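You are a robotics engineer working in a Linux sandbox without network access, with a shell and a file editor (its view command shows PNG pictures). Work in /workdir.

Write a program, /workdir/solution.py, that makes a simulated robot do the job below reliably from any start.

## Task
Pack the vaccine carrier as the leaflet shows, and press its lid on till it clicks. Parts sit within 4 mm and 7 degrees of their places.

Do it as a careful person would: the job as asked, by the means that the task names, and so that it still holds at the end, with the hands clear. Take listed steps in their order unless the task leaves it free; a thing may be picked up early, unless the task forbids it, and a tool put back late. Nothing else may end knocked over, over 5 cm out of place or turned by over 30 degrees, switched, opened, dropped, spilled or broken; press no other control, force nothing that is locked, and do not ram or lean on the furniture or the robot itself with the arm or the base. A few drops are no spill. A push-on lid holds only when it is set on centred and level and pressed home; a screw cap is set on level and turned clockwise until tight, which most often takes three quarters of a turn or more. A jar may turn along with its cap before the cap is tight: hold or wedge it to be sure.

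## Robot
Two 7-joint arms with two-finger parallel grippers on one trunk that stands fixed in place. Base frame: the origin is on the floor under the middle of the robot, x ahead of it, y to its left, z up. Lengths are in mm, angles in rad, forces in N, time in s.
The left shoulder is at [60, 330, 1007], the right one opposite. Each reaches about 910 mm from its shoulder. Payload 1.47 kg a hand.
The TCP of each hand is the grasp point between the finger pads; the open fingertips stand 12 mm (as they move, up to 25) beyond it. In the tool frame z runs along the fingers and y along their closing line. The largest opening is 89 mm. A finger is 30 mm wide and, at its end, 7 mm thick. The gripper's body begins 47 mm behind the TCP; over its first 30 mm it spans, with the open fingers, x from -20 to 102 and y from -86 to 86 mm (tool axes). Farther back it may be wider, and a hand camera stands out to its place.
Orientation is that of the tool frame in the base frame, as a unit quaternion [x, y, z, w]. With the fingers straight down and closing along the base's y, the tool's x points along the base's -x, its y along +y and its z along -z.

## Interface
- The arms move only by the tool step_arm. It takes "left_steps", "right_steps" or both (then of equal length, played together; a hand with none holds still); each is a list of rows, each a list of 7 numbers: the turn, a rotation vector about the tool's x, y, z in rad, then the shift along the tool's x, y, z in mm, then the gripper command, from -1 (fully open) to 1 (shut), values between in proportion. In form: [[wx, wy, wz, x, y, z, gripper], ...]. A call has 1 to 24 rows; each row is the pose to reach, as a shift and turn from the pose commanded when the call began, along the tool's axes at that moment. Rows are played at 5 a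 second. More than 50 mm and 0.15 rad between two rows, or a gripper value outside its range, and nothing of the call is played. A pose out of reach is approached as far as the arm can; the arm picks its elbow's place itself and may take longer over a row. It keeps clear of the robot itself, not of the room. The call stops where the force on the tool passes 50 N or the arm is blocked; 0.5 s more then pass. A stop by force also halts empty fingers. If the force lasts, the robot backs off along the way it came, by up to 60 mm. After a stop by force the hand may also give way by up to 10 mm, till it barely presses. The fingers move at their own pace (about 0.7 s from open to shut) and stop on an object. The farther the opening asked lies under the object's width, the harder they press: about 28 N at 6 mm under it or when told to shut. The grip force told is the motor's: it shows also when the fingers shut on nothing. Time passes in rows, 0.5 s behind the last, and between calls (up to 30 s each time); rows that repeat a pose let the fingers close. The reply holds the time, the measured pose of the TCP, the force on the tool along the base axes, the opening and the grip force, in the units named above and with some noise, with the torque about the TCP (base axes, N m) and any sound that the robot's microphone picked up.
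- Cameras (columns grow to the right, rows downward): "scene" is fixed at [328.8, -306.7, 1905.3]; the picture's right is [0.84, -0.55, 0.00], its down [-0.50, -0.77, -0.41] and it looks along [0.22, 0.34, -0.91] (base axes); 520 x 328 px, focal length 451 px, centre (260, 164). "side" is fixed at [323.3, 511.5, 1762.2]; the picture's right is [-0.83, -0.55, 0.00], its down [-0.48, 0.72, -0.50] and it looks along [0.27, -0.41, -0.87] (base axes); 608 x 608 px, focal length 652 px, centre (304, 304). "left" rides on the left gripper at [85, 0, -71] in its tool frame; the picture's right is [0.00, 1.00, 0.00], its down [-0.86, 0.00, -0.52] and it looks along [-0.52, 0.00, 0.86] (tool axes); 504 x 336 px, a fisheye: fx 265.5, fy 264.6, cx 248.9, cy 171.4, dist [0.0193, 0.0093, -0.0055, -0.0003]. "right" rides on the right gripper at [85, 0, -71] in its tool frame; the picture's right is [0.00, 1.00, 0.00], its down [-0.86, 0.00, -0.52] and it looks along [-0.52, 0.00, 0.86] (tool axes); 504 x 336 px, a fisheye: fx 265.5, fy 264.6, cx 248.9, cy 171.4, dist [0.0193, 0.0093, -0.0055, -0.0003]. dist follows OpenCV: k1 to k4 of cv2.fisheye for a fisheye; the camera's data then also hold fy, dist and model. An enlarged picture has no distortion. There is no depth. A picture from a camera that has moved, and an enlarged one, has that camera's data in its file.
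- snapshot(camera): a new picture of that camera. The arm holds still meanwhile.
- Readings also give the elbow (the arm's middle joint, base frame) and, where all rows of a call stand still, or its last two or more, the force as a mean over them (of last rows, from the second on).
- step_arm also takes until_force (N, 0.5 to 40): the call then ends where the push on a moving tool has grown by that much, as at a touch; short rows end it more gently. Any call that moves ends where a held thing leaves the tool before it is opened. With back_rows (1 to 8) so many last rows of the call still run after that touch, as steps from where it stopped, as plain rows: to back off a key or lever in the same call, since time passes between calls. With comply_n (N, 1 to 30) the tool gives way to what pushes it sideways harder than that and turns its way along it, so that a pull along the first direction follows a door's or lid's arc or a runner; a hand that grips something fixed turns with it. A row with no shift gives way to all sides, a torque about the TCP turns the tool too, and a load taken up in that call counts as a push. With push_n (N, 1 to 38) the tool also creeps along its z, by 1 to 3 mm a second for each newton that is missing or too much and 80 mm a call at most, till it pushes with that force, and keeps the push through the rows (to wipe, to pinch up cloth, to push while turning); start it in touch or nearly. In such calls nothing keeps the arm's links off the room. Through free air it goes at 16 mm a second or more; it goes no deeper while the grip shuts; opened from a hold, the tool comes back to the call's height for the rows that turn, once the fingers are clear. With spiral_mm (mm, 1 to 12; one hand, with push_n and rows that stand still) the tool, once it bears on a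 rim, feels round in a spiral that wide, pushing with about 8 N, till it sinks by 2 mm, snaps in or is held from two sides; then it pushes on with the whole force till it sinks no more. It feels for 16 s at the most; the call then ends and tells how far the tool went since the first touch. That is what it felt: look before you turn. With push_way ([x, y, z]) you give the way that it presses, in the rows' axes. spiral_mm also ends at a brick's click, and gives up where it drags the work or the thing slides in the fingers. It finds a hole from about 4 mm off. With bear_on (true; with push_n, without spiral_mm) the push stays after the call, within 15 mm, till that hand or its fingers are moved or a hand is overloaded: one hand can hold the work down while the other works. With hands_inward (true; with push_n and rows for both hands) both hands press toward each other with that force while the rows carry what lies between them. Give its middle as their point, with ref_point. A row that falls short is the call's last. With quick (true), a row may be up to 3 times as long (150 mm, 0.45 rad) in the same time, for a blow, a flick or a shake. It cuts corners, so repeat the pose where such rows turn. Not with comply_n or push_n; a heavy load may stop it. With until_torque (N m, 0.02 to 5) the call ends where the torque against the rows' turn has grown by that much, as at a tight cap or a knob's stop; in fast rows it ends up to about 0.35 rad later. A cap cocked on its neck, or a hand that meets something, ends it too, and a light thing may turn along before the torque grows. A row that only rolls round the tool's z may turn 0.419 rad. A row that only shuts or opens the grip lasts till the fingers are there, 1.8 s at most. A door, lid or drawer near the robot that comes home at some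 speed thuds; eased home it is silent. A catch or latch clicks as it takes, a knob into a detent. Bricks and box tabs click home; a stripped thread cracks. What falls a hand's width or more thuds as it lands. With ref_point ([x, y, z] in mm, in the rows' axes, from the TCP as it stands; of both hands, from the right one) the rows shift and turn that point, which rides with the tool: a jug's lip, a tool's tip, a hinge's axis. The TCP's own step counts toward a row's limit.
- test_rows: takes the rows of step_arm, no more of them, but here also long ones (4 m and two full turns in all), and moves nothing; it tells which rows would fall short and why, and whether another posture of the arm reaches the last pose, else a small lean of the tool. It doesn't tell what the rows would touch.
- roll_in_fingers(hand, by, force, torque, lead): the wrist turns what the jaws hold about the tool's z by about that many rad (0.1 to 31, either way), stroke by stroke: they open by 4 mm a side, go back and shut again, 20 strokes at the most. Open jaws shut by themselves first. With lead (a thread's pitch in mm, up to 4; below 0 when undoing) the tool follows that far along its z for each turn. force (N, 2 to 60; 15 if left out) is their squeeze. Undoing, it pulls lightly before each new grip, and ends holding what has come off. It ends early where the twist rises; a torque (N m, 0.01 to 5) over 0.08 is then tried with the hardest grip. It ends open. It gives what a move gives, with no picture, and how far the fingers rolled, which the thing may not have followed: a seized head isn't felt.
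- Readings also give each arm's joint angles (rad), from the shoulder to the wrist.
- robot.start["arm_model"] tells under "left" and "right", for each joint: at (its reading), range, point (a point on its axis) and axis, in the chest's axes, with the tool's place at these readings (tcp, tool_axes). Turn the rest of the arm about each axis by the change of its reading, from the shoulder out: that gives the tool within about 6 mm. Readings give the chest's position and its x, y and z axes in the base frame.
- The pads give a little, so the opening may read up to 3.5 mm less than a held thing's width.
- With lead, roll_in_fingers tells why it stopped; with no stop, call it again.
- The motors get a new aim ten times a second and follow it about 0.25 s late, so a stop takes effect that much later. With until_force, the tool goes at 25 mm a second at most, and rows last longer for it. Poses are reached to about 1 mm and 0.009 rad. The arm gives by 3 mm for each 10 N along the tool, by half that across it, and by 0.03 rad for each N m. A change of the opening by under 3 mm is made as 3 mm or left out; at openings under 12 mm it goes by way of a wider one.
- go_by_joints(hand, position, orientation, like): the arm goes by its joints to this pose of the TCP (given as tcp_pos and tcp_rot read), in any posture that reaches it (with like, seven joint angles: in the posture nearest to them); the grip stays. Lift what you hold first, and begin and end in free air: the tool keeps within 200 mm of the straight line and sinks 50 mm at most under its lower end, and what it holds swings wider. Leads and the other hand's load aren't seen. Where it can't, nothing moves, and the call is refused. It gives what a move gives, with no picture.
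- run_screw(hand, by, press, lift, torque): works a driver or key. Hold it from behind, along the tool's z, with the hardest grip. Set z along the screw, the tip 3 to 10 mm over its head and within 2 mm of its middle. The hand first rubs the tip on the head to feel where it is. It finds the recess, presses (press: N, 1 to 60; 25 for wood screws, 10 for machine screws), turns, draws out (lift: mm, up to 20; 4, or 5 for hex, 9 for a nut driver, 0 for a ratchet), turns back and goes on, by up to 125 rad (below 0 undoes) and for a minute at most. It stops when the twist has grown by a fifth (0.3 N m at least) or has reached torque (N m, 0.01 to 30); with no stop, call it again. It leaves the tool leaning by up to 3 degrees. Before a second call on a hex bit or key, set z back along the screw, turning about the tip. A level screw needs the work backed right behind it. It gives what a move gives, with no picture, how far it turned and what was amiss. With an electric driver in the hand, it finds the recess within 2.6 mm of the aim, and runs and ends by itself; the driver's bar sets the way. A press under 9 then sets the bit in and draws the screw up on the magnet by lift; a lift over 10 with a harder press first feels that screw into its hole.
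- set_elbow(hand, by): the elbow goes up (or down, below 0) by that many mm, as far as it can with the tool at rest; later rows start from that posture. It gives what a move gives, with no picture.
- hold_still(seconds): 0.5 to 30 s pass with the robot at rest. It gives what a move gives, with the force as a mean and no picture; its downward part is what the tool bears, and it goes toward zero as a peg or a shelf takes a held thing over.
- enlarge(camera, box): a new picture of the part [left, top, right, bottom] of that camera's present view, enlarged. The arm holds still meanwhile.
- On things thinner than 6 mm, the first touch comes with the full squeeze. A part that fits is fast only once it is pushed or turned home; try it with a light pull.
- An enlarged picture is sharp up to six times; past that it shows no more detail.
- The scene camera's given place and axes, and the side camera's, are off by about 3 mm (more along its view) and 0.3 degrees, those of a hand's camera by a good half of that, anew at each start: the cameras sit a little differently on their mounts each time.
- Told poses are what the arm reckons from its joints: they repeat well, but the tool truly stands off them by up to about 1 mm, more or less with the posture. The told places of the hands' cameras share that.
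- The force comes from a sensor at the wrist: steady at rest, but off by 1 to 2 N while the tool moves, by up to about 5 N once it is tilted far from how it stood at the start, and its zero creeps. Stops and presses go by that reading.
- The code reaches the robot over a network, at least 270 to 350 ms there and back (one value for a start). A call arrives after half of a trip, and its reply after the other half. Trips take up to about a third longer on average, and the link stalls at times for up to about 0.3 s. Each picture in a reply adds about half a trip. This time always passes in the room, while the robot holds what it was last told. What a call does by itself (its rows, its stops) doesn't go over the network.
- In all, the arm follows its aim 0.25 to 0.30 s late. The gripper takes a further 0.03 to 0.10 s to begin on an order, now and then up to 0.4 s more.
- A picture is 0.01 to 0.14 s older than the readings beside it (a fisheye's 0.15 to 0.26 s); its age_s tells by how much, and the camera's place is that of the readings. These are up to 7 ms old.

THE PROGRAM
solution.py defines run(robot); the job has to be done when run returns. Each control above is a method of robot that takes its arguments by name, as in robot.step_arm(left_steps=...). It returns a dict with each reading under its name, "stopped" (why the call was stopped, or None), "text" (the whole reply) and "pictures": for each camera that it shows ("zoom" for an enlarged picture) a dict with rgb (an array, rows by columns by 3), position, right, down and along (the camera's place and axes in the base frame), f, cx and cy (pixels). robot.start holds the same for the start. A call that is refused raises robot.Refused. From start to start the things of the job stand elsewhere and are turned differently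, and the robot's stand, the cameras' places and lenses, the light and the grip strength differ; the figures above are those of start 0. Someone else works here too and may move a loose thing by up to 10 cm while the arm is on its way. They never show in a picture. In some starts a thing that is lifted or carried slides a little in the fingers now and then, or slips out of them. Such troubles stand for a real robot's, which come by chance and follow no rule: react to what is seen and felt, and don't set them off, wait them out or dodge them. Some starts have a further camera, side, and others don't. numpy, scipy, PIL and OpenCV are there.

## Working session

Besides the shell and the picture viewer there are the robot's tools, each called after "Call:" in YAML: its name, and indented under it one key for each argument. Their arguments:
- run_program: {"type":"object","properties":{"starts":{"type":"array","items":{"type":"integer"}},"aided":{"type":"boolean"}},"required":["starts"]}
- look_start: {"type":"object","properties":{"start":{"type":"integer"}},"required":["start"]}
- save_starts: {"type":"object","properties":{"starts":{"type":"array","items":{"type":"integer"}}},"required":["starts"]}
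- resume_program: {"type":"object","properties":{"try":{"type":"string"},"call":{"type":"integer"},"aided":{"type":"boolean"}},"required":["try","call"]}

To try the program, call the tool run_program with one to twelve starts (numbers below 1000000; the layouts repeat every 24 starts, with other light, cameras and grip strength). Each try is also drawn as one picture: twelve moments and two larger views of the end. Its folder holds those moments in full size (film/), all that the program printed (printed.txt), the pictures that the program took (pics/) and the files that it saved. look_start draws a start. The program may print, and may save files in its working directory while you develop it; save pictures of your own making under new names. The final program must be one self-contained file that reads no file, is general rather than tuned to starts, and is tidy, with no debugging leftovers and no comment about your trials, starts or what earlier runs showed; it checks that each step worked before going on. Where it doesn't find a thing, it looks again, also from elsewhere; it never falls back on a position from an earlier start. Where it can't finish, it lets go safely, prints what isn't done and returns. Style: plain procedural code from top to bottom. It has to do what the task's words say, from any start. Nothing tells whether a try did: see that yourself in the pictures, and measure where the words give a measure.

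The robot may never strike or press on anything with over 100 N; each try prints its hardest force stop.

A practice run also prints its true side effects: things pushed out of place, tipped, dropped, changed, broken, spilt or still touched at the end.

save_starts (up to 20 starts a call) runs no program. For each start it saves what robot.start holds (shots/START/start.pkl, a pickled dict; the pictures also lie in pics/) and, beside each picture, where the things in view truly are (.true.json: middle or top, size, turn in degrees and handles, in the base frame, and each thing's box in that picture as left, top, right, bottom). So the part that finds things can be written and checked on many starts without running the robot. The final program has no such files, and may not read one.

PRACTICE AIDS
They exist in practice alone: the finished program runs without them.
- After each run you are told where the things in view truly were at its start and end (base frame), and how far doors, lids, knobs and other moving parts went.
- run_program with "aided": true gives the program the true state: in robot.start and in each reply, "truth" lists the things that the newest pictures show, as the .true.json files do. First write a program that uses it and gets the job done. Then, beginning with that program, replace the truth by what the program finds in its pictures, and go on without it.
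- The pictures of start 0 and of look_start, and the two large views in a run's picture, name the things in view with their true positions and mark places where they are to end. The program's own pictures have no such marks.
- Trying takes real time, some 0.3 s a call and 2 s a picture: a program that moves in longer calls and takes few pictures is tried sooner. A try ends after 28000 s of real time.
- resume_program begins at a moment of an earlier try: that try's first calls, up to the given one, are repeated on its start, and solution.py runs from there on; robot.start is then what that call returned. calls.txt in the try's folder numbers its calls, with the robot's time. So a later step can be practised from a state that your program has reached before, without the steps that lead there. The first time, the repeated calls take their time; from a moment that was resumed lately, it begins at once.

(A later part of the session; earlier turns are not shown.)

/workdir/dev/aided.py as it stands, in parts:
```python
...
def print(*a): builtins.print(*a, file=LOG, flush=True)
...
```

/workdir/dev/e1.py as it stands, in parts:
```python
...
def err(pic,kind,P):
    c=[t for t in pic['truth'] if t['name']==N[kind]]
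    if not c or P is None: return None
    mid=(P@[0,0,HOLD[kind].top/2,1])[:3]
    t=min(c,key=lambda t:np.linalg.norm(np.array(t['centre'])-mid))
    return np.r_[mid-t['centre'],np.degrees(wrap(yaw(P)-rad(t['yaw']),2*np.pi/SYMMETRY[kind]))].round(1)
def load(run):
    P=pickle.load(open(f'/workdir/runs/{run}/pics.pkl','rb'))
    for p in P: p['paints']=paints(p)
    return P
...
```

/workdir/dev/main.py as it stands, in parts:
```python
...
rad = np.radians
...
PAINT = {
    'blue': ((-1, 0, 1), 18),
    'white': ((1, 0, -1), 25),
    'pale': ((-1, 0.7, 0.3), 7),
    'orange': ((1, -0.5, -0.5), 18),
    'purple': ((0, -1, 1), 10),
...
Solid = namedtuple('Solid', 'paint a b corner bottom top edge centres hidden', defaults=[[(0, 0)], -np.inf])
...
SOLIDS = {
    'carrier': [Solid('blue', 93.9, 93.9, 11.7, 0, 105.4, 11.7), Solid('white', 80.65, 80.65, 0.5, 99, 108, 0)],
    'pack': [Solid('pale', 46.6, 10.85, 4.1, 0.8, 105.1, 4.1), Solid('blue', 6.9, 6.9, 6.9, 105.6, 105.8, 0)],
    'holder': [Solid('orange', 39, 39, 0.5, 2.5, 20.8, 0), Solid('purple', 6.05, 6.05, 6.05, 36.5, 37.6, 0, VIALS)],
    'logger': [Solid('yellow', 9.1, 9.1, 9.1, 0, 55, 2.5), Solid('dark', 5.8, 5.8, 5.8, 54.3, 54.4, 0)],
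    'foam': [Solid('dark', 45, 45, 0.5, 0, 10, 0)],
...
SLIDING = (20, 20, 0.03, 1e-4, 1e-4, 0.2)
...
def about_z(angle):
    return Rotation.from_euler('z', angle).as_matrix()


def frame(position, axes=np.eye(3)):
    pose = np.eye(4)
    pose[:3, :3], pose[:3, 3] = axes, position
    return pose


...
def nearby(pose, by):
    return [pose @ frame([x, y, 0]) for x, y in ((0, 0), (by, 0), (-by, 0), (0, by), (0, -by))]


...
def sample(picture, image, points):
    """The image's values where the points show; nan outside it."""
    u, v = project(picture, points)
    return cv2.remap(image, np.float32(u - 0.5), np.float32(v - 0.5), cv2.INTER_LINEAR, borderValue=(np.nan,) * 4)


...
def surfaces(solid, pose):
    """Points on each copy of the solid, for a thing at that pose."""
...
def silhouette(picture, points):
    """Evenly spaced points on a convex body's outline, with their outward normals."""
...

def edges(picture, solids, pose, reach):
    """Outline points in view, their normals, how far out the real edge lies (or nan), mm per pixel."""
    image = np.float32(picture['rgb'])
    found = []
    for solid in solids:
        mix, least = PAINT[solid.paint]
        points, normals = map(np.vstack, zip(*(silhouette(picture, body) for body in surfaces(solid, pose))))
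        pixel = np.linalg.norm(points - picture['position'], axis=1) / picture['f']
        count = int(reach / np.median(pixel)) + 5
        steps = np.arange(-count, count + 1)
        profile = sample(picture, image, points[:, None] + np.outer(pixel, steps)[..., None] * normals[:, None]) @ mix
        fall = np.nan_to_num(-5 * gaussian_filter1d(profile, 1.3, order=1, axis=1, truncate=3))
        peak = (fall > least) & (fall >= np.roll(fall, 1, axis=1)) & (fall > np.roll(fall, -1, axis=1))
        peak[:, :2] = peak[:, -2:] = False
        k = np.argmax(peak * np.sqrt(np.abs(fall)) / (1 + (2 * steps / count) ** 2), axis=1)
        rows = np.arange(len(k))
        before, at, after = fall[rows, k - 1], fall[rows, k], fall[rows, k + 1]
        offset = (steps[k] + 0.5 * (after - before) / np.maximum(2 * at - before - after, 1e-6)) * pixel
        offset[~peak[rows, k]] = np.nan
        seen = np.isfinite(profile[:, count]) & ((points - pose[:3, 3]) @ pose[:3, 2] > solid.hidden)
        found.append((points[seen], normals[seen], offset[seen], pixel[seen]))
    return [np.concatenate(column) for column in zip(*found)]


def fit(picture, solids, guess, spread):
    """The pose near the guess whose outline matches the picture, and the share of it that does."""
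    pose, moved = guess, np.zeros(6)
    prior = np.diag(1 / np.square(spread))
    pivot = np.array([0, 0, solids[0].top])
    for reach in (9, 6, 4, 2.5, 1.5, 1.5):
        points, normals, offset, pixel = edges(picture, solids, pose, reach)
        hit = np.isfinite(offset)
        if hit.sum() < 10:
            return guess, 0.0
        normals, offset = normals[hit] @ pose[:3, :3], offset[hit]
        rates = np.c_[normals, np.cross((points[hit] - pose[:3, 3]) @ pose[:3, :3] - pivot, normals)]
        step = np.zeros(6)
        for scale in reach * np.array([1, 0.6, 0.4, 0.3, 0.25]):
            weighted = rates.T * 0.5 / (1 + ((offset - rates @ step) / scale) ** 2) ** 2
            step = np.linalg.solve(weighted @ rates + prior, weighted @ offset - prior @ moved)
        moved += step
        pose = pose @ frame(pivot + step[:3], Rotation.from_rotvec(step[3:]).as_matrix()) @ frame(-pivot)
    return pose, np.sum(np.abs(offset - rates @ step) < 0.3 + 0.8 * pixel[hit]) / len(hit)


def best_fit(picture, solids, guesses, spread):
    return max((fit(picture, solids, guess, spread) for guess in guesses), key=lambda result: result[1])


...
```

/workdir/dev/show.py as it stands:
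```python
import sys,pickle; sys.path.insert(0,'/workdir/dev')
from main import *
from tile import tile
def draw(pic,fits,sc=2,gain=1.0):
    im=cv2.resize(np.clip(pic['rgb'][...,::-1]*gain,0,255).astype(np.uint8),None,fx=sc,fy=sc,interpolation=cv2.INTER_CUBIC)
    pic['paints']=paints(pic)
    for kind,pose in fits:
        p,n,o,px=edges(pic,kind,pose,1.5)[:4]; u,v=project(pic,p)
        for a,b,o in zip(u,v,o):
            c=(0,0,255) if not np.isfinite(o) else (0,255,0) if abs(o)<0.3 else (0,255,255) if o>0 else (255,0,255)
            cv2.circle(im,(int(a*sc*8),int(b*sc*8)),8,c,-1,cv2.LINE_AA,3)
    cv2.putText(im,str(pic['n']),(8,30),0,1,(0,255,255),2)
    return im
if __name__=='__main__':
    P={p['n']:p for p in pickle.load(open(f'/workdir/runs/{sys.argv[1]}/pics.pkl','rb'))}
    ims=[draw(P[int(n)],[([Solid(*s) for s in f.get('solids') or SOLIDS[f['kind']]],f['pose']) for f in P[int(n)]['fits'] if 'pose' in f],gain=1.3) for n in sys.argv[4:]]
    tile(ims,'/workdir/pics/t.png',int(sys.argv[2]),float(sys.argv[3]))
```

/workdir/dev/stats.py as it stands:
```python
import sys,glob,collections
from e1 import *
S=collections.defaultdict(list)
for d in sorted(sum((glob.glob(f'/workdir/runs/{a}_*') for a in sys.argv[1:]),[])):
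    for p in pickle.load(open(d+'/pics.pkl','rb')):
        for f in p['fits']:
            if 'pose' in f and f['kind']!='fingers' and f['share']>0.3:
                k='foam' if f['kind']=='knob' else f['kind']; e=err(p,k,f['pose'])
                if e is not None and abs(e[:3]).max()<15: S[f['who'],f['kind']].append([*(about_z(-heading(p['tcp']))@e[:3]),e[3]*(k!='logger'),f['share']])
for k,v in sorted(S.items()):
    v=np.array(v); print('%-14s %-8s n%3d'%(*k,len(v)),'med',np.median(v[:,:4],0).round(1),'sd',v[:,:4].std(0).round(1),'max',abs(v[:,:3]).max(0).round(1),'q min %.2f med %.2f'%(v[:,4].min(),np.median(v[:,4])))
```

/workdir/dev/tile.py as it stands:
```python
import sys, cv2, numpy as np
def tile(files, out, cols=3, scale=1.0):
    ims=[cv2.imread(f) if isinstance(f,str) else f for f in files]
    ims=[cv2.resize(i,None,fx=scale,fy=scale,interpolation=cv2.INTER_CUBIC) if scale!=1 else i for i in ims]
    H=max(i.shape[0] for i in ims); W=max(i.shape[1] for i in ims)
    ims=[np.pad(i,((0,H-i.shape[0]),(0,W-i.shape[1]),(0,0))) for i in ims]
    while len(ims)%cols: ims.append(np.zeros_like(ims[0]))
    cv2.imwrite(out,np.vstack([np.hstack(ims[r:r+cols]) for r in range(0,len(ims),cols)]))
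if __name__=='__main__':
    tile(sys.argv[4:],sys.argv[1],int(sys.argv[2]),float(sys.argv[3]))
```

```bash
cd /workdir && grep -n "foam" runs/013_start33/log.txt | head -80
```

```text
167:[202 t=355] > fit_part foam
168:[205 t=360]   search foam 2 [600.6, 171.5, 744.1] yaw 85.1 tilt 0.0 ERR [-0.4, 1.5, 0.1] yaw 0.1 ttilt 0; [577.7, -152.2, 744.1] yaw 0.4 tilt 0.0 ERR [-23.3, -322.2, 0.1] yaw 5.4 ttilt 0;
169:[205 t=360]   plan foam left lean 0 slack 44.2 head [-95.0, 0.0]
170:[205 t=360]   > grasp left foam
171:[208 t=372]     match grasp foam q 0.49  [599.6, 162.5, 744.1] yaw 85.0 tilt 0.0 ERR [-1.4, -7.5, 0.1] yaw -0.0 ttilt 0
172:[211 t=376]     match grasp foam q 0.49  [590.0, 163.7, 744.1] yaw 84.8 tilt 0.0 ERR [-11.0, -6.3, 0.1] yaw -0.2 ttilt 0
174:[215 t=385]   search foam 2 [600.3, 171.5, 744.1] yaw 84.9 tilt 0.0 ERR [-0.7, 1.5, 0.1] yaw -0.1 ttilt 0; [586.7, -167.4, 744.1] yaw 0.1 tilt 0.0 ERR [-14.3, -337.4, 0.1] yaw 5.1 ttilt 0;
175:[215 t=385]   plan foam left lean 0 slack 44.2 head [-95.0, 0.0]
176:[215 t=385]   > grasp left foam
177:[218 t=398]     match grasp foam q 0.55  [600.4, 162.5, 744.1] yaw 85.0 tilt 0.0 ERR [-0.6, -7.5, 0.1] yaw -0.0 ttilt 0
178:[221 t=401]     match grasp foam q 0.64  [600.7, 169.7, 744.1] yaw 84.8 tilt 0.0 ERR [-0.3, -0.3, 0.1] yaw -0.2 ttilt 0
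180:[225 t=410]   search foam 2 [600.2, 171.5, 744.1] yaw 84.9 tilt 0.0 ERR [-0.8, 1.5, 0.1] yaw -0.1 ttilt 0; [576.8, -151.6, 744.1] yaw 1.5 tilt 0.0 ERR [-24.2, -321.6, 0.1] yaw 6.5 ttilt 0;
181:[225 t=410]   plan foam left lean 0 slack 44.2 head [-95.0, 0.0]
182:[225 t=410]   > grasp left foam
183:[228 t=423]     match grasp foam q 0.68  [600.8, 170.3, 744.1] yaw 84.8 tilt 0.0 ERR [-0.2, 0.3, 0.1] yaw -0.2 ttilt 0
184:[231 t=426]     match grasp foam q 0.53  [599.9, 162.6, 744.1] yaw 84.9 tilt 0.0 ERR [-1.1, -7.4, 0.1] yaw -0.1 ttilt 0
186:[235 t=435]   search foam 2 [600.4, 171.6, 744.1] yaw 85.0 tilt 0.0 ERR [-0.6, 1.6, 0.1] yaw -0.0 ttilt 0; [587.9, -167.9, 744.1] yaw -0.2 tilt 0.0 ERR [-13.1, -337.9, 0.1] yaw 4.8 ttilt 0;
187:[235 t=435]   plan foam left lean 0 slack 44.2 head [-95.0, 0.0]
188:[235 t=435]   > grasp left foam
189:[238 t=448]     match grasp foam q 0.56  [600.6, 169.6, 744.1] yaw 84.7 tilt 0.0 ERR [-0.4, -0.4, 0.1] yaw -0.3 ttilt 0
190:[241 t=451]     match grasp foam q 0.57  [600.9, 169.2, 744.1] yaw 84.3 tilt 0.0 ERR [-0.1, -0.8, 0.1] yaw -0.7 ttilt 0
192:[244 t=455]   match in_hand foam q 0.74  [600.1, 169.7, 775.3] yaw 84.8 tilt 0.3 ERR [-0.8, -0.3, 1.3] yaw -0.2 ttilt 0
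194:[246 t=458]   match in_hand foam q 0.71  [601.4, 169.6, 881.3] yaw 84.4 tilt 0.4 ERR [-0.5, -0.4, 2.3] yaw -0.6 ttilt 0
196:[246 t=458]   > insert left foam
201:[257 t=476]   > inspect left foam
```

```bash
cd /workdir && python dev/show.py 013_start33 3 0.5 205 208 211 218 221 231
```

```text
(no output)
```

View /workdir/pics/t.png

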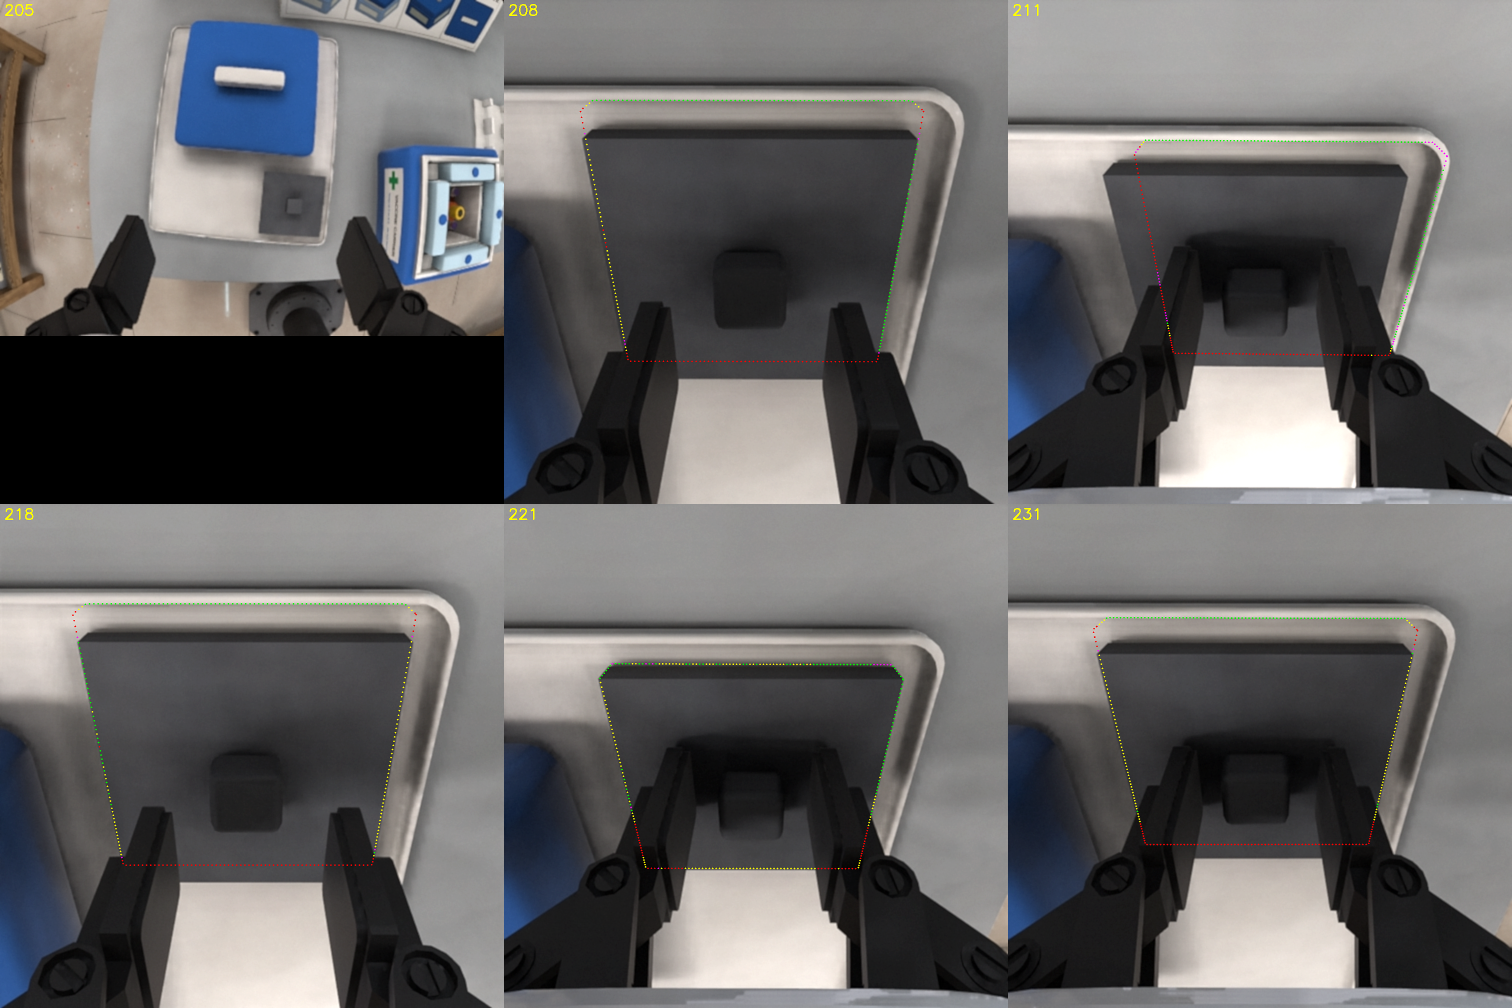

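```bash
cd /workdir/dev && cat > e9.py <<'EOF'
import sys,glob,collections
import main
from e1 import *
C=[]
for d in sorted(glob.glob('/workdir/runs/01[23]_*')):
    for p in pickle.load(open(d+'/pics.pkl','rb')):
        for f in p['fits']:
            if f['kind'] in('foam','knob'): C.append((d.split('/')[-1],p,f))
pickle.dump(C,open('foam.pkl','wb'))
print(collections.Counter((f['who'],f['kind']) for _,_,f in C))
# brightness profile across the true edge
for d,p,f in C:
    if f['who']=='grasp':
        t=[t for t in p['truth'] if t['name']=='foam pad'][0]
        P=frame(np.array(t['centre'])-[0,0,12],about_z(rad(t['yaw'])))
        pts,nor=silhouette(p,surfaces(SOLIDS['foam'][0],P)[0])
        im=np.float32(p['rgb'])
        i=sample(p,im,(pts-2.5*nor)[:,None]).mean(-1); o=sample(p,im,(pts+2.5*nor)[:,None]).mean(-1)
        print(d,p['n'],'in',np.nanpercentile(i,[25,50,75]).round(),'out',np.nanpercentile(o,[25,50,75]).round(),'ratio',np.nanpercentile(o/i,[25,50,75]).round(1),'q %.2f'%f['share'],err(p,'foam',f['pose']))
EOF
python e9.py
```

```text
Counter({('grasp', 'foam'): 56, ('search', 'foam'): 44, ('in_hand', 'foam'): 34, ('inspect', 'knob'): 20})
012_start0 202 in [21. 38. 44.] out [59. 74. 88.] ratio [1.6 2.1 3.1] q 0.81 [-0.3  0.9  0.4 -0.1]
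012_start0 205 in [18. 23. 35.] out [57. 71. 84.] ratio [1.9 2.6 3.4] q 0.78 [-0.3  1.2  0.3 -0.2]
012_start10 200 in [28. 44. 52.] out [ 55.  71. 102.] ratio [1.2 2.  2.3] q 0.78 [ 2.1 -2.8  8.5 -0.3]
012_start10 203 in [24. 36. 50.] out [50. 62. 99.] ratio [1.1 2.3 2.7] q 0.66 [ 1.9 -3.2  7.6 -0.3]
012_start10 215 in [26. 42. 50.] out [56. 68. 99.] ratio [1.4 1.8 2.6] q 0.80 [-0.9  0.2  0.5 -0.5]
012_start10 218 in [20. 33. 47.] out [47. 61. 96.] ratio [1.1 2.2 2.8] q 0.66 [-1.1  0.1  0.1 -0.4]
012_start11 195 in [32. 47. 60.] out [ 59.  78. 132.] ratio [1.2 2.1 2.3] q 0.75 [-0.4  0.   0.3 -0.2]
012_start11 198 in [26. 39. 51.] out [ 62.  81. 111.] ratio [1.7 2.2 2.6] q 0.67 [-0.1  0.7  0.3 -0.2]
012_start2 196 in [22. 38. 48.] out [ 45.  60. 103.] ratio [1.2 2.1 2.5] q 0.80 [ 2.3 -2.9  8.7 -0. ]
012_start2 199 in [17. 26. 38.] out [40. 50. 93.] ratio [1.1 2.4 2.8] q 0.64 [-0.6  0.2  0.2 -0. ]
012_start5 212 in [38. 50. 65.] out [ 60.  89. 135.] ratio [1.3 1.9 2.2] q 0.79 [-0.7 -0.4 -0.6 -0.1]
012_start5 215 in [31. 45. 62.] out [ 68.  87. 137.] ratio [1.7 2.2 2.6] q 0.65 [-0.8 -0.6 -0.5 -0.1]
012_start6 219 in [45. 53. 60.] out [ 59.  81. 117.] ratio [1.2 1.6 2.1] q 0.63 [-10.   -1.8   1.8  -0.4]
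012_start6 222 in [34. 44. 53.] out [57. 68. 85.] ratio [1.2 1.6 2.4] q 0.67 [ -6.2 -10.8   8.6  -0.3]
012_start6 233 in [41. 47. 57.] out [ 58.  94. 108.] ratio [1.2 1.8 2.4] q 0.81 [-1.  -1.8  0.5 -0.4]
012_start6 236 in [24. 38. 54.] out [ 61.  92. 112.] ratio [1.6 2.5 2.8] q 0.66 [-0.9 -1.7  0.2 -0.5]
012_start8 231 in [28. 43. 67.] out [ 61.  78. 103.] ratio [1.1 2.1 2.6] q 0.77 [ 1.  -3.3  8.5  0. ]
012_start8 234 in [21. 29. 53.] out [48. 58. 84.] ratio [1.  2.4 2.8] q 0.64 [-1.3 -0.4 -0.1 -0. ]
012_start9 196 in [38. 47. 61.] out [ 63. 113. 145.] ratio [1.2 2.  3.5] q 0.71 [ 0.2  0.5  1.2 -0.1]
012_start9 199 in [28. 33. 42.] out [ 48.  94. 118.] ratio [1.4 2.6 3.6] q 0.69 [ 0.2 -0.1  0.9 -0.2]
013_start24 214 in [43. 57. 66.] out [ 67. 115. 138.] ratio [1.5 2.  2.3] q 0.62 [-0.5  0.2 -0.  -0.2]
013_start24 217 in [24. 37. 57.] out [ 64.  74. 125.] ratio [1.3 2.4 2.8] q 0.72 [-0.6 -0.4 -0.  -0.2]
013_start25 223 in [24. 40. 52.] out [55. 74. 95.] ratio [1.4 2.  2.6] q 0.79 [-0.4  1.6  0.4 -0.2]
013_start25 226 in [18. 30. 42.] out [42. 56. 81.] ratio [1.1 2.1 2.8] q 0.49 [-0.4  1.2  0.4 -0.2]
013_start26 208 in [25. 41. 52.] out [ 56.  80. 103.] ratio [1.3 2.  2.7] q 0.74 [-0.9  1.1 -0.6  0.2]
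013_start26 211 in [23. 39. 49.] out [ 60.  74. 101.] ratio [1.5 2.2 2.7] q 0.69 [-0.6  1.1 -0.6  0.2]
013_start27 218 in [30. 55. 67.] out [ 56.  83. 146.] ratio [1.2 2.2 2.4] q 0.52 [-0.4 -0.4 -1.  -0.3]
013_start27 221 in [26. 41. 62.] out [ 57.  93. 143.] ratio [1.4 2.4 2.6] q 0.62 [-0.4 -1.2 -1.  -0.3]
013_start28 245 in [22. 35. 44.] out [45. 61. 80.] ratio [1.1 2.  2.5] q 0.70 [-1.   1.  -0.6 -0.1]
013_start28 248 in [19. 29. 43.] out [38. 58. 83.] ratio [1.2 2.3 2.8] q 0.48 [-0.6 -6.1 -0.6 -0. ]
013_start28 257 in [19. 31. 39.] out [43. 57. 78.] ratio [1.2 2.2 2.7] q 0.50 [-1.   1.2 -0.6 -0.1]
013_start28 260 in [17. 27. 40.] out [39. 57. 83.] ratio [1.1 2.4 2.9] q 0.49 [-1.   1.5 -0.6 -0.1]
013_start29 252 in [25. 38. 51.] out [ 53.  77. 102.] ratio [1.4 2.  2.6] q 0.78 [-0.8  0.1 -1.2  0.3]
013_start29 255 in [22. 35. 46.] out [ 56.  69. 111.] ratio [1.5 2.2 2.8] q 0.62 [-0.9  0.4 -1.2  0.3]
013_start30 232 in [22. 37. 53.] out [55. 60. 76.] ratio [1.1 2.1 3. ] q 0.69 [-0.2  0.6 -0.6  0.3]
013_start30 235 in [16. 24. 48.] out [52. 62. 78.] ratio [1.4 2.3 3.7] q 0.61 [-0.4  0.4 -0.6  0.4]
013_start31 216 in [26. 50. 62.] out [ 56.  99. 134.] ratio [1.5 2.2 2.5] q 0.78 [-0.8  0.1  0.3 -0.1]
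013_start31 219 in [26. 42. 61.] out [ 56.  73. 130.] ratio [1.2 2.2 2.7] q 0.67 [-0.9  0.4  0.3 -0. ]
013_start32 228 in [31. 48. 66.] out [ 57.  78. 120.] ratio [1.1 2.2 2.4] q 0.50 [-0.8 -0.  -0.3 -0.1]
013_start32 231 in [22. 34. 52.] out [ 49.  61. 102.] ratio [1.  2.4 2.7] q 0.62 [-0.7 -0.6 -0.3 -0.1]
013_start33 208 in [31. 38. 48.] out [ 56.  95. 115.] ratio [1.3 2.2 3.4] q 0.49 [-1.4 -7.5  0.1 -0. ]
013_start33 211 in [32. 40. 51.] out [ 67. 112. 138.] ratio [1.4 2.5 3.4] q 0.49 [-11.   -6.3   0.1  -0.2]
013_start33 218 in [36. 45. 57.] out [ 65. 108. 132.] ratio [1.3 2.1 3.4] q 0.55 [-0.6 -7.5  0.1 -0. ]
013_start33 221 in [27. 34. 44.] out [ 57.  96. 122.] ratio [1.5 2.6 3.6] q 0.64 [-0.3 -0.3  0.1 -0.2]
013_start33 228 in [35. 43. 55.] out [ 64. 104. 125.] ratio [1.3 2.  3.3] q 0.68 [-0.2  0.3  0.1 -0.2]
013_start33 231 in [29. 33. 43.] out [ 55.  97. 113.] ratio [1.4 2.6 3.3] q 0.53 [-1.1 -7.4  0.1 -0.1]
013_start33 238 in [35. 42. 55.] out [ 63. 100. 127.] ratio [1.3 2.1 3.4] q 0.56 [-0.4 -0.4  0.1 -0.3]
013_start33 241 in [36. 41. 53.] out [ 67. 118. 138.] ratio [1.4 2.6 3.3] q 0.57 [-0.1 -0.8  0.1 -0.7]
013_start34 213 in [27. 45. 59.] out [ 69.  81. 102.] ratio [1.8 2.  2.6] q 0.49 [  1.  -35.8   0.3   0.4]
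013_start34 217 in [41. 47. 53.] out [65. 71. 91.] ratio [1.4 1.6 1.9] q 0.44 [  1.8 -36.2   0.3   0.4]
013_start34 226 in [32. 44. 55.] out [ 65.  97. 108.] ratio [1.7 2.1 2.2] q 0.83 [0.1 0.7 0.3 0.3]
013_start34 229 in [24. 28. 52.] out [ 66.  83. 107.] ratio [1.8 2.6 2.9] q 0.74 [0.1 0.4 0.3 0.3]
013_start4 245 in [24. 37. 49.] out [53. 67. 82.] ratio [1.1 2.1 2.6] q 0.67 [ 0.1 -0.   0.   0.2]
013_start4 248 in [20. 28. 43.] out [58. 63. 80.] ratio [1.4 2.3 2.9] q 0.62 [ 0.  -0.1  0.   0.2]
013_start4 264 in [27. 41. 51.] out [57. 77. 91.] ratio [1.6 1.9 2.7] q 0.79 [-0.4 -0.   0.   0.3]
013_start4 267 in [17. 27. 42.] out [50. 57. 81.] ratio [1.2 2.3 3. ] q 0.75 [-0.2 -0.1  0.   0.3]
```

```bash
cd /workdir/dev && cat > e10.py <<'EOF'
import sys,glob,collections
import main
from e1 import *
C=pickle.load(open('foam.pkl','rb'))
src=open('main.py').read()
a=src.index('def edges'); b=src.index('def fit(')
code=src[a:b].replace("(fall > least)","(fall > least + REL[0] * (solid.paint == 'dark') * -profile)")
main.REL=[0.0]; exec(code,main.__dict__)
def test(rel,size,top,spread):
    main.REL[0]=rel; S=[Solid('dark',size,size,0.5,0,top,0)]
    E=[];Q=[];bad=[]
    for d,p,f in C:
        if f['who']!='grasp': continue
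        t=[t for t in p['truth'] if t['name']=='foam pad'][0]
        g=f['guesses'][0].copy()
        if abs(g[2,3]-744)>2: g[2,3]=744
        P,q=best_fit(p,S,nearby(g,7),spread); e=err(p,'foam',P)
        if np.linalg.norm(g[:2,3]-t['centre'][:2])>20: bad.append((round(q,2),e.tolist())); continue
        E.append(e);Q.append(q)
    E=np.array(E);Q=np.array(Q)
    print(rel,size,top,spread[2],'n>3mm',(abs(E[:,:2]).max(1)>3).sum(),'max',abs(E).max(0),'med',np.median(E,0),'q',np.percentile(Q,[0,10,50,90]).round(2),'moved',bad,flush=True)
for rel in (0,0.2,0.35,0.5):
    test(rel,45,10,SLIDING)
for size,top in ((45.5,10),(45.5,9.3),(45.3,9.6)):
  for z in (0.03,0.3,1):
    test(0.35,size,top,(20,20,z,1e-4,1e-4,0.2))
EOF
time python e10.py; grep -n "foam" ../runs/013_start34/log.txt | cut -c1-200 | head -20
```

```text
0 45 10 0.03 n>3mm 8 max [11.   8.5  1.8  0.7] med [-0.4  0.   0.  -0.1] q [0.48 0.49 0.62 0.79] moved [(np.float64(0.49), [1.0, -35.8, 0.3, 0.4]), (np.float64(0.44), [1.8, -36.2, 0.3, 0.4])]
0.2 45 10 0.03 n>3mm 10 max [11.   8.5  1.8  0.6] med [-0.45  0.    0.   -0.1 ] q [0.47 0.48 0.62 0.76] moved [(np.float64(0.36), [0.7, -19.9, 0.3, 0.2]), (np.float64(0.36), [1.5, -25.3, 0.3, 0.4])]
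0.35 45 10 0.03 n>3mm 5 max [11.6 12.5  1.8  0.5] med [-0.5  0.1  0.  -0.1] q [0.4  0.46 0.61 0.73] moved [(np.float64(0.35), [0.7, -20.0, 0.3, 0.2]), (np.float64(0.35), [1.6, -27.0, 0.3, 0.4])]
0.5 45 10 0.03 n>3mm 3 max [ 9.3 14.1  1.8  0.7] med [-0.55  0.15  0.   -0.1 ] q [0.32 0.38 0.6  0.68] moved [(np.float64(0.35), [0.7, -20.4, 0.3, 0.2]), (np.float64(0.34), [1.5, -27.2, 0.3, 0.4])]
0.35 45.5 10 0.03 n>3mm 3 max [10.3  2.6  1.8  0.6] med [-0.8  0.1  0.  -0.1] q [0.46 0.53 0.65 0.72] moved [(np.float64(0.35), [0.3, -20.6, 0.3, 0.4]), (np.float64(0.32), [1.1, -25.1, 0.3, 0.5])]
0.35 45.5 10 0.3 n>3mm 2 max [10.2  2.6  1.7  0.6] med [-0.8  0.1 -0.1 -0.1] q [0.45 0.56 0.66 0.75] moved [(np.float64(0.35), [0.3, -20.6, 0.2, 0.4]), (np.float64(0.32), [1.1, -24.9, 0.2, 0.6])]
0.35 45.5 10 1 n>3mm 1 max [9.1 2.3 1.4 0.6] med [-0.9  0.1 -0.4 -0.1] q [0.56 0.61 0.66 0.77] moved [(np.float64(0.35), [0.2, -20.1, -0.0, 0.4]), (np.float64(0.37), [0.8, -24.8, -0.6, 0.5])]
0.35 45.5 9.3 0.03 n>3mm 3 max [11.4 12.   1.8  0.5] med [-0.8  0.1  0.  -0.1] q [0.45 0.48 0.65 0.76] moved [(np.float64(0.36), [0.2, -21.0, 0.3, 0.2]), (np.float64(0.36), [1.0, -25.2, 0.3, 0.5])]
0.35 45.5 9.3 0.3 n>3mm 2 max [10.6  2.6  1.7  0.5] med [-0.8  0.1  0.1 -0.1] q [0.46 0.58 0.66 0.76] moved [(np.float64(0.36), [0.2, -20.9, 0.4, 0.2]), (np.float64(0.36), [1.0, -24.9, 0.2, 0.5])]
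0.35 45.5 9.3 1 n>3mm 4 max [10.5  2.5  1.7  0.6] med [-0.7  0.1  0.2 -0.1] q [0.55 0.59 0.66 0.76] moved [(np.float64(0.35), [0.4, -20.2, 0.6, 0.3]), (np.float64(0.37), [1.0, -24.9, 0.1, 0.4])]
0.35 45.3 9.6 0.03 n>3mm 5 max [11.1 12.8  1.8  0.5] med [-0.7   0.05  0.   -0.1 ] q [0.45 0.48 0.64 0.76] moved [(np.float64(0.35), [0.4, -21.4, 0.3, 0.2]), (np.float64(0.37), [1.2, -24.9, 0.3, 0.5])]
0.35 45.3 9.6 0.3 n>3mm 4 max [11.1  7.2  1.7  0.5] med [-0.6   0.05  0.15 -0.1 ] q [0.44 0.5  0.65 0.76] moved [(np.float64(0.36), [0.4, -19.9, 0.4, 0.2]), (np.float64(0.37), [1.2, -24.9, 0.3, 0.5])]
0.35 45.3 9.6 1 n>3mm 3 max [10.6  2.7  1.7  0.6] med [-0.5  0.1  0.4 -0.1] q [0.53 0.6  0.66 0.76] moved [(np.float64(0.35), [0.6, -20.3, 0.7, 0.3]), (np.float64(0.36), [1.2, -24.9, 0.2, 0.4])]
167:[203 t=370] > fit_part foam
168:[206 t=374]   search foam 1 [578.7, -17.8, 744.3] yaw 0.2 tilt 0.0 ERR [-22.3, -284.8, 0.3] yaw -1.8 ttilt 0;
169:[208 t=376]   search foam 1 [570.3, -5.1, 744.3] yaw 0.3 tilt 0.0 ERR [-30.7, -272.1, 0.3] yaw -1.7 ttilt 0;
170:[210 t=379]   search foam 2 [601.1, 268.2, 744.3] yaw 1.8 tilt 0.0 ERR [0.1, 1.2, 0.3] yaw -0.2 ttilt 0; [593.6, -6.2, 744.3] yaw -0.6 tilt 0.0 ERR [-7.4, -273.2, 0.3] yaw -2.6 ttilt 0;
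171:[210 t=379]   plan foam left lean 0 slack 120.6 head [2.0, 0.0]
172:[210 t=379]   > grasp left foam
173:[212 t=390]     MOVED foam pad 30 to [594.0, 296.0, 756.0] -89.0 0
174:[213 t=390]     match grasp foam q 0.49  [595.0, 260.2, 744.3] yaw 1.4 tilt 0.0 ERR [1.0, -35.8, 0.3] yaw 0.4 ttilt 0
176:[217 t=394]     match grasp foam q 0.44  [595.8, 259.8, 744.3] yaw 1.4 tilt 0.0 ERR [1.8, -36.2, 0.3] yaw 0.4 ttilt 0
179:[223 t=403]   search foam 2 [589.9, 297.4, 744.3] yaw 1.4 tilt 0.0 ERR [-4.1, 1.4, 0.3] yaw 0.4 ttilt 0; [577.9, -16.4, 744.3] yaw 0.2 tilt 0.0 ERR [-16.1, -312.4, 0.3] yaw -0.8 ttilt 0;
180:[223 t=403]   plan foam left lean 0 slack 120.6 head [1.0, 0.0]
181:[223 t=403]   > grasp left foam
182:[226 t=413]     match grasp foam q 0.83  [594.1, 296.7, 744.3] yaw 1.3 tilt 0.0 ERR [0.1, 0.7, 0.3] yaw 0.3 ttilt 0
183:[229 t=417]     match grasp foam q 0.74  [594.1, 296.4, 744.3] yaw 1.3 tilt 0.0 ERR [0.1, 0.4, 0.3] yaw 0.3 ttilt 0
185:[232 t=421]   match in_hand foam q 0.72  [592.3, 297.5, 773.2] yaw 1.3 tilt 0.3 ERR [-0.6, 0.4, -0.8] yaw 0.3 ttilt 0
187:[234 t=424]   match in_hand foam q 0.69  [594.0, 296.6, 880.5] yaw 1.4 tilt 0.2 ERR [0.0, -0.4, -0.5] yaw 0.4 ttilt 0
189:[234 t=424]   > insert left foam
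194:[245 t=441]   > inspect left foam
real	0m33.672s
user	0m33.773s
sys	0m0.092s
```

```bash
cd /workdir/dev && cat > e10.py <<'EOF'
import sys,glob,collections
import main
from e1 import *
C=pickle.load(open('foam.pkl','rb'))
src=open('main.py').read()
a=src.index('def edges'); b=src.index('def fit(')
code=src[a:b].replace("        fall = np.nan_to_num","        profile = T[0](profile)\n        fall = np.nan_to_num")
main.T=[None]; exec(code,main.__dict__)
def test(name,T,least,size,top,spread):
    main.T[0]=T; S=[Solid('dark',size,size,0.5,0,top,0)]; PAINT['dark']=(PAINT['dark'][0],least)
    E=[];Q=[];bad=[];wrong=[]
    for d,p,f in C:
        if f['who']!='grasp': continue
        t=[t for t in p['truth'] if t['name']=='foam pad'][0]
        g=f['guesses'][0].copy()
        if abs(g[2,3]-744)>2: g[2,3]=744
        P,q=best_fit(p,S,nearby(g,7),spread); e=err(p,'foam',P)
        if np.linalg.norm(g[:2,3]-t['centre'][:2])>20: bad.append((round(float(q),2),e.tolist())); continue
        E.append(e);Q.append(q)
        if abs(e[:2]).max()>3: wrong.append((d,p['n'],round(float(q),2),e[:2].tolist(),(g[:2,3]-t['centre'][:2]).round().tolist()))
    E=np.array(E);Q=np.array(Q)
    print(name,least,size,top,spread[2],'max',abs(E).max(0),'med',np.median(E,0),'q',np.percentile(Q,[0,10,50,90]).round(2),'moved',bad,'\n    ',wrong,flush=True)
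sp=(20,20,1,1e-4,1e-4,0.2)
test('lin',lambda p:p,14,45.5,10,sp)
for least in (20,30,45):
    test('log',lambda p:-100*np.log(10-p),least,45.5,10,sp)
for k in (2,2.5,3):
    test('clip%g'%k,lambda p:np.maximum(p,k*np.nanmedian(p[:,0])),10,45.5,10,sp)
for least in (10,20):
    test('inv',lambda p:10000/(30-p),least,45.5,10,sp)
EOF
time python e10.py
```

```text
lin 14 45.5 10 1 max [9.1 2.3 1.4 0.5] med [-0.9  0.1 -0.4 -0.1] q [0.58 0.65 0.73 0.81] moved [(0.5, [0.6, -35.5, -0.1, 0.5]), (0.44, [1.0, -36.1, -0.6, 0.5])] 
     [('012_start6', 222, 0.58, [-9.1, -2.3], [-9.0, -2.0])]
log 20 45.5 10 1 max [2.  1.9 1.6 0.5] med [-0.9  0.2 -0.5 -0.1] q [0.6  0.65 0.76 0.83] moved [(0.42, [0.5, -35.4, -0.2, 0.5]), (0.38, [0.7, -25.7, -0.7, 0.5])] 
     []
log 30 45.5 10 1 max [9.  2.  1.6 0.5] med [-0.9  0.2 -0.5 -0.1] q [0.57 0.65 0.71 0.8 ] moved [(0.38, [0.1, -21.7, -0.2, 0.4]), (0.36, [0.7, -25.3, -0.6, 0.5])] 
     [('012_start6', 222, 0.57, [-9.0, -2.0], [-9.0, -2.0])]
log 45 45.5 10 1 max [9.  2.  1.6 0.5] med [-0.9  0.2 -0.5 -0.1] q [0.55 0.64 0.67 0.78] moved [(0.35, [0.1, -20.0, -0.2, 0.4]), (0.36, [0.7, -25.0, -0.6, 0.5])] 
     [('012_start6', 222, 0.55, [-9.0, -2.0], [-9.0, -2.0])]
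clip2 10 45.5 10 1 max [2.  1.9 2.  0.6] med [-0.95  0.2  -0.6  -0.1 ] q [0.47 0.56 0.75 0.82] moved [(0.38, [0.2, -21.1, -0.2, 0.4]), (0.38, [0.8, -29.3, -0.7, 0.5])] 
     []
clip2.5 10 45.5 10 1 max [1.9 1.8 1.7 0.5] med [-0.9  0.1 -0.5 -0.1] q [0.63 0.64 0.74 0.82] moved [(0.52, [0.6, -35.5, -0.1, 0.5]), (0.47, [1.0, -36.1, -0.6, 0.5])] 
     []
clip3 10 45.5 10 1 max [1.9 2.  1.5 0.5] med [-0.9  0.1 -0.5 -0.1] q [0.64 0.65 0.74 0.82] moved [(0.52, [0.6, -35.4, -0.0, 0.5]), (0.47, [1.1, -36.1, -0.6, 0.5])] 
     []
inv 10 45.5 10 1 max [2.  1.8 1.7 0.5] med [-0.95  0.2  -0.6  -0.1 ] q [0.65 0.68 0.79 0.84] moved [(0.52, [0.5, -35.4, -0.2, 0.5]), (0.51, [1.0, -36.1, -0.6, 0.5])] 
     []
inv 20 45.5 10 1 max [2.  1.8 1.7 0.8] med [-0.9  0.2 -0.5 -0.1] q [0.63 0.65 0.75 0.82] moved [(0.39, [0.1, -20.2, -0.3, 0.4]), (0.37, [0.7, -25.7, -0.7, 0.5])] 
     []
real	0m23.271s
user	0m23.392s
sys	0m0.080s
```

```bash
cd /workdir/dev && python stats.py 013; grep -h "match grasp" ../runs/013_*/log.txt | awk '{for(i=1;i<=NF;i++) if($i=="q") print $(i-1), $(i+1)}' | sort | awk '{a[$1]=a[$1]" "$2} END{for(k in a) print k, substr(a[k],1,120)}'; grep -h "match in_hand" ../runs/013_*/log.txt | awk '{for(i=1;i<=NF;i++) if($i=="q") print $(i-1), $(i+1)}' | sort | awk '{a[$1]=a[$1]" "$2} END{for(k in a) print "inhand", k, substr(a[k],1,120)}'; grep -h "match inspect" ../runs/013_*/log.txt | awk '{for(i=1;i<=NF;i++) if($i=="q") print $(i-1), $(i+1)}' | sort | awk '{a[$1]=a[$1]" "$2} END{for(k in a) print "inspect", k, substr(a[k],1,120)}'
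```

```text
carrier_stays  carrier  n168 med [ 0.4  0.2 -0.6  0. ] sd [0.6 1.1 0.6 0.3] max [2.2 3.7 1.9] q min 0.46 med 0.72
grasp          carrier  n 24 med [ 0.2  0.   0.4 -0.1] sd [0.8 1.1 0.5 0.3] max [1.6 1.9 1.3] q min 0.50 med 0.60
grasp          foam     n 34 med [-0.4  0.   0.  -0.1] sd [2.6 2.2 0.5 0.2] max [ 7.6 10.4  1.2] q min 0.48 med 0.62
grasp          holder   n 24 med [-0.9  0.4  0.8 -0.1] sd [0.6 0.8 0.6 0.2] max [2.1 1.8 1.8] q min 0.47 med 0.65
grasp          lid      n 24 med [-1.   0.1  0.5 -0.1] sd [0.8 0.8 0.6 0.2] max [2.2 1.7 1.5] q min 0.79 med 0.88
grasp          logger   n 24 med [0.  0.4 1.7 0. ] sd [0.5 0.7 0.8 0. ] max [1.2 1.7 3.4] q min 0.41 med 0.74
grasp          pack     n116 med [ 0.1 -0.3 -0.5  0. ] sd [0.6 0.4 0.6 0.3] max [1.5 1.4 2. ] q min 0.63 med 0.89
in_hand        foam     n 25 med [-0.2  0.1 -0.3 -0.1] sd [0.9 0.7 2.1 0.3] max [3.8 1.6 9.4] q min 0.61 med 0.72
in_hand        holder   n 48 med [-0.8  0.3  0.6 -0.1] sd [0.5 0.6 0.6 0.3] max [1.7 1.8 1.8] q min 0.57 med 0.63
in_hand        lid      n 48 med [-0.8  0.   0.5 -0.1] sd [0.6 0.6 0.6 0.3] max [2.  1.5 1.5] q min 0.69 med 0.77
in_hand        logger   n 48 med [-0.2  0.1  0.5  0. ] sd [0.6 0.7 0.8 0. ] max [2.  1.4 2. ] q min 0.38 med 0.60
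in_hand        pack     n196 med [ 0.2 -0.2 -1.   0. ] sd [0.5 0.5 0.6 0.4] max [1.5 1.8 2.9] q min 0.51 med 0.75
inspect        holder   n 12 med [-0.8  0.3 -0.8  0. ] sd [0.7 0.8 1.2 0.3] max [1.8 1.9 2.8] q min 0.50 med 0.59
inspect        knob     n 12 med [-0.5  0.5 -0.8  0.2] sd [0.5 0.6 0.5 0.3] max [1.2 0.8 1.9] q min 0.57 med 0.91
inspect        lid      n 12 med [-0.4  0.7  0.2 -0.2] sd [0.7 0.7 0.8 0.3] max [1.4 1.3 1.7] q min 0.94 med 0.96
inspect        logger   n 12 med [-0.3  0.1 -0.2  0. ] sd [0.5 0.8 0.5 0. ] max [1.4 1.3 1.2] q min 0.94 med 1.00
inspect        pack     n 48 med [-0.3 -0.4  0.4  0. ] sd [0.7 0.7 0.7 0.3] max [1.5 1.8 2. ] q min 0.61 med 0.66
view_carrier   carrier  n117 med [-0.4 -0.3 -0.6  0. ] sd [0.7 0.8 0.5 0.3] max [1.7 1.9 1.9] q min 0.94 med 0.96
logger  0.41 0.49 0.55 0.55 0.60 0.61 0.66 0.68 0.68 0.70 0.70 0.71 0.76 0.78 0.80 0.82 0.82 0.84 0.84 0.85 0.92 0.97 1.00 1.00
lid  0.79 0.80 0.81 0.83 0.84 0.84 0.85 0.85 0.86 0.87 0.87 0.88 0.89 0.89 0.89 0.90 0.91 0.91 0.91 0.92 0.93 0.93 0.93 0.93
pack  0.63 0.65 0.66 0.66 0.66 0.67 0.69 0.70 0.70 0.70 0.70 0.71 0.71 0.71 0.72 0.72 0.73 0.73 0.73 0.74 0.74 0.74 0.75 0.75
carrier  0.50 0.51 0.54 0.55 0.56 0.57 0.59 0.59 0.59 0.59 0.59 0.60 0.60 0.60 0.60 0.61 0.63 0.63 0.65 0.66 0.67 0.67 0.67 0.67
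holder  0.47 0.51 0.56 0.57 0.59 0.59 0.59 0.59 0.60 0.61 0.63 0.64 0.66 0.70 0.74 0.75 0.80 0.81 0.81 0.81 0.82 0.83 0.83 0.86
foam  0.44 0.48 0.49 0.49 0.49 0.49 0.49 0.50 0.50 0.52 0.53 0.55 0.56 0.57 0.61 0.62 0.62 0.62 0.62 0.62 0.64 0.67 0.67 0.68
inhand logger  0.38 0.52 0.52 0.53 0.53 0.53 0.54 0.55 0.55 0.55 0.56 0.56 0.56 0.56 0.57 0.57 0.58 0.58 0.59 0.59 0.59 0.59 0.59 0.60
inhand lid  0.69 0.70 0.70 0.70 0.72 0.74 0.74 0.74 0.74 0.75 0.75 0.75 0.75 0.75 0.75 0.75 0.75 0.76 0.76 0.76 0.77 0.77 0.77 0.77
inhand pack  0.51 0.52 0.52 0.54 0.54 0.55 0.57 0.58 0.58 0.58 0.59 0.59 0.59 0.60 0.60 0.60 0.61 0.62 0.62 0.62 0.62 0.63 0.63 0.64
inhand holder  0.57 0.58 0.61 0.61 0.62 0.62 0.62 0.62 0.62 0.62 0.62 0.62 0.62 0.62 0.62 0.62 0.62 0.62 0.62 0.62 0.63 0.63 0.63 0.63
inhand foam  0.61 0.65 0.66 0.69 0.69 0.69 0.70 0.70 0.70 0.70 0.71 0.71 0.72 0.72 0.72 0.73 0.74 0.74 0.74 0.74 0.75 0.75 0.75 0.75
inspect logger  0.94 0.98 1.00 1.00 1.00 1.00 1.00 1.00 1.00 1.00 1.00 1.00
inspect lid  0.94 0.94 0.95 0.95 0.96 0.96 0.96 0.96 0.96 0.96 0.97 0.97
inspect pack  0.61 0.63 0.64 0.64 0.65 0.65 0.65 0.65 0.65 0.65 0.65 0.65 0.66 0.66 0.66 0.66 0.66 0.66 0.66 0.66 0.66 0.66 0.66 0.66
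inspect knob  0.57 0.75 0.80 0.81 0.89 0.91 0.91 0.94 0.96 0.96 0.96 0.98
inspect holder  0.50 0.51 0.52 0.52 0.56 0.58 0.60 0.60 0.60 0.61 0.63 0.67
```

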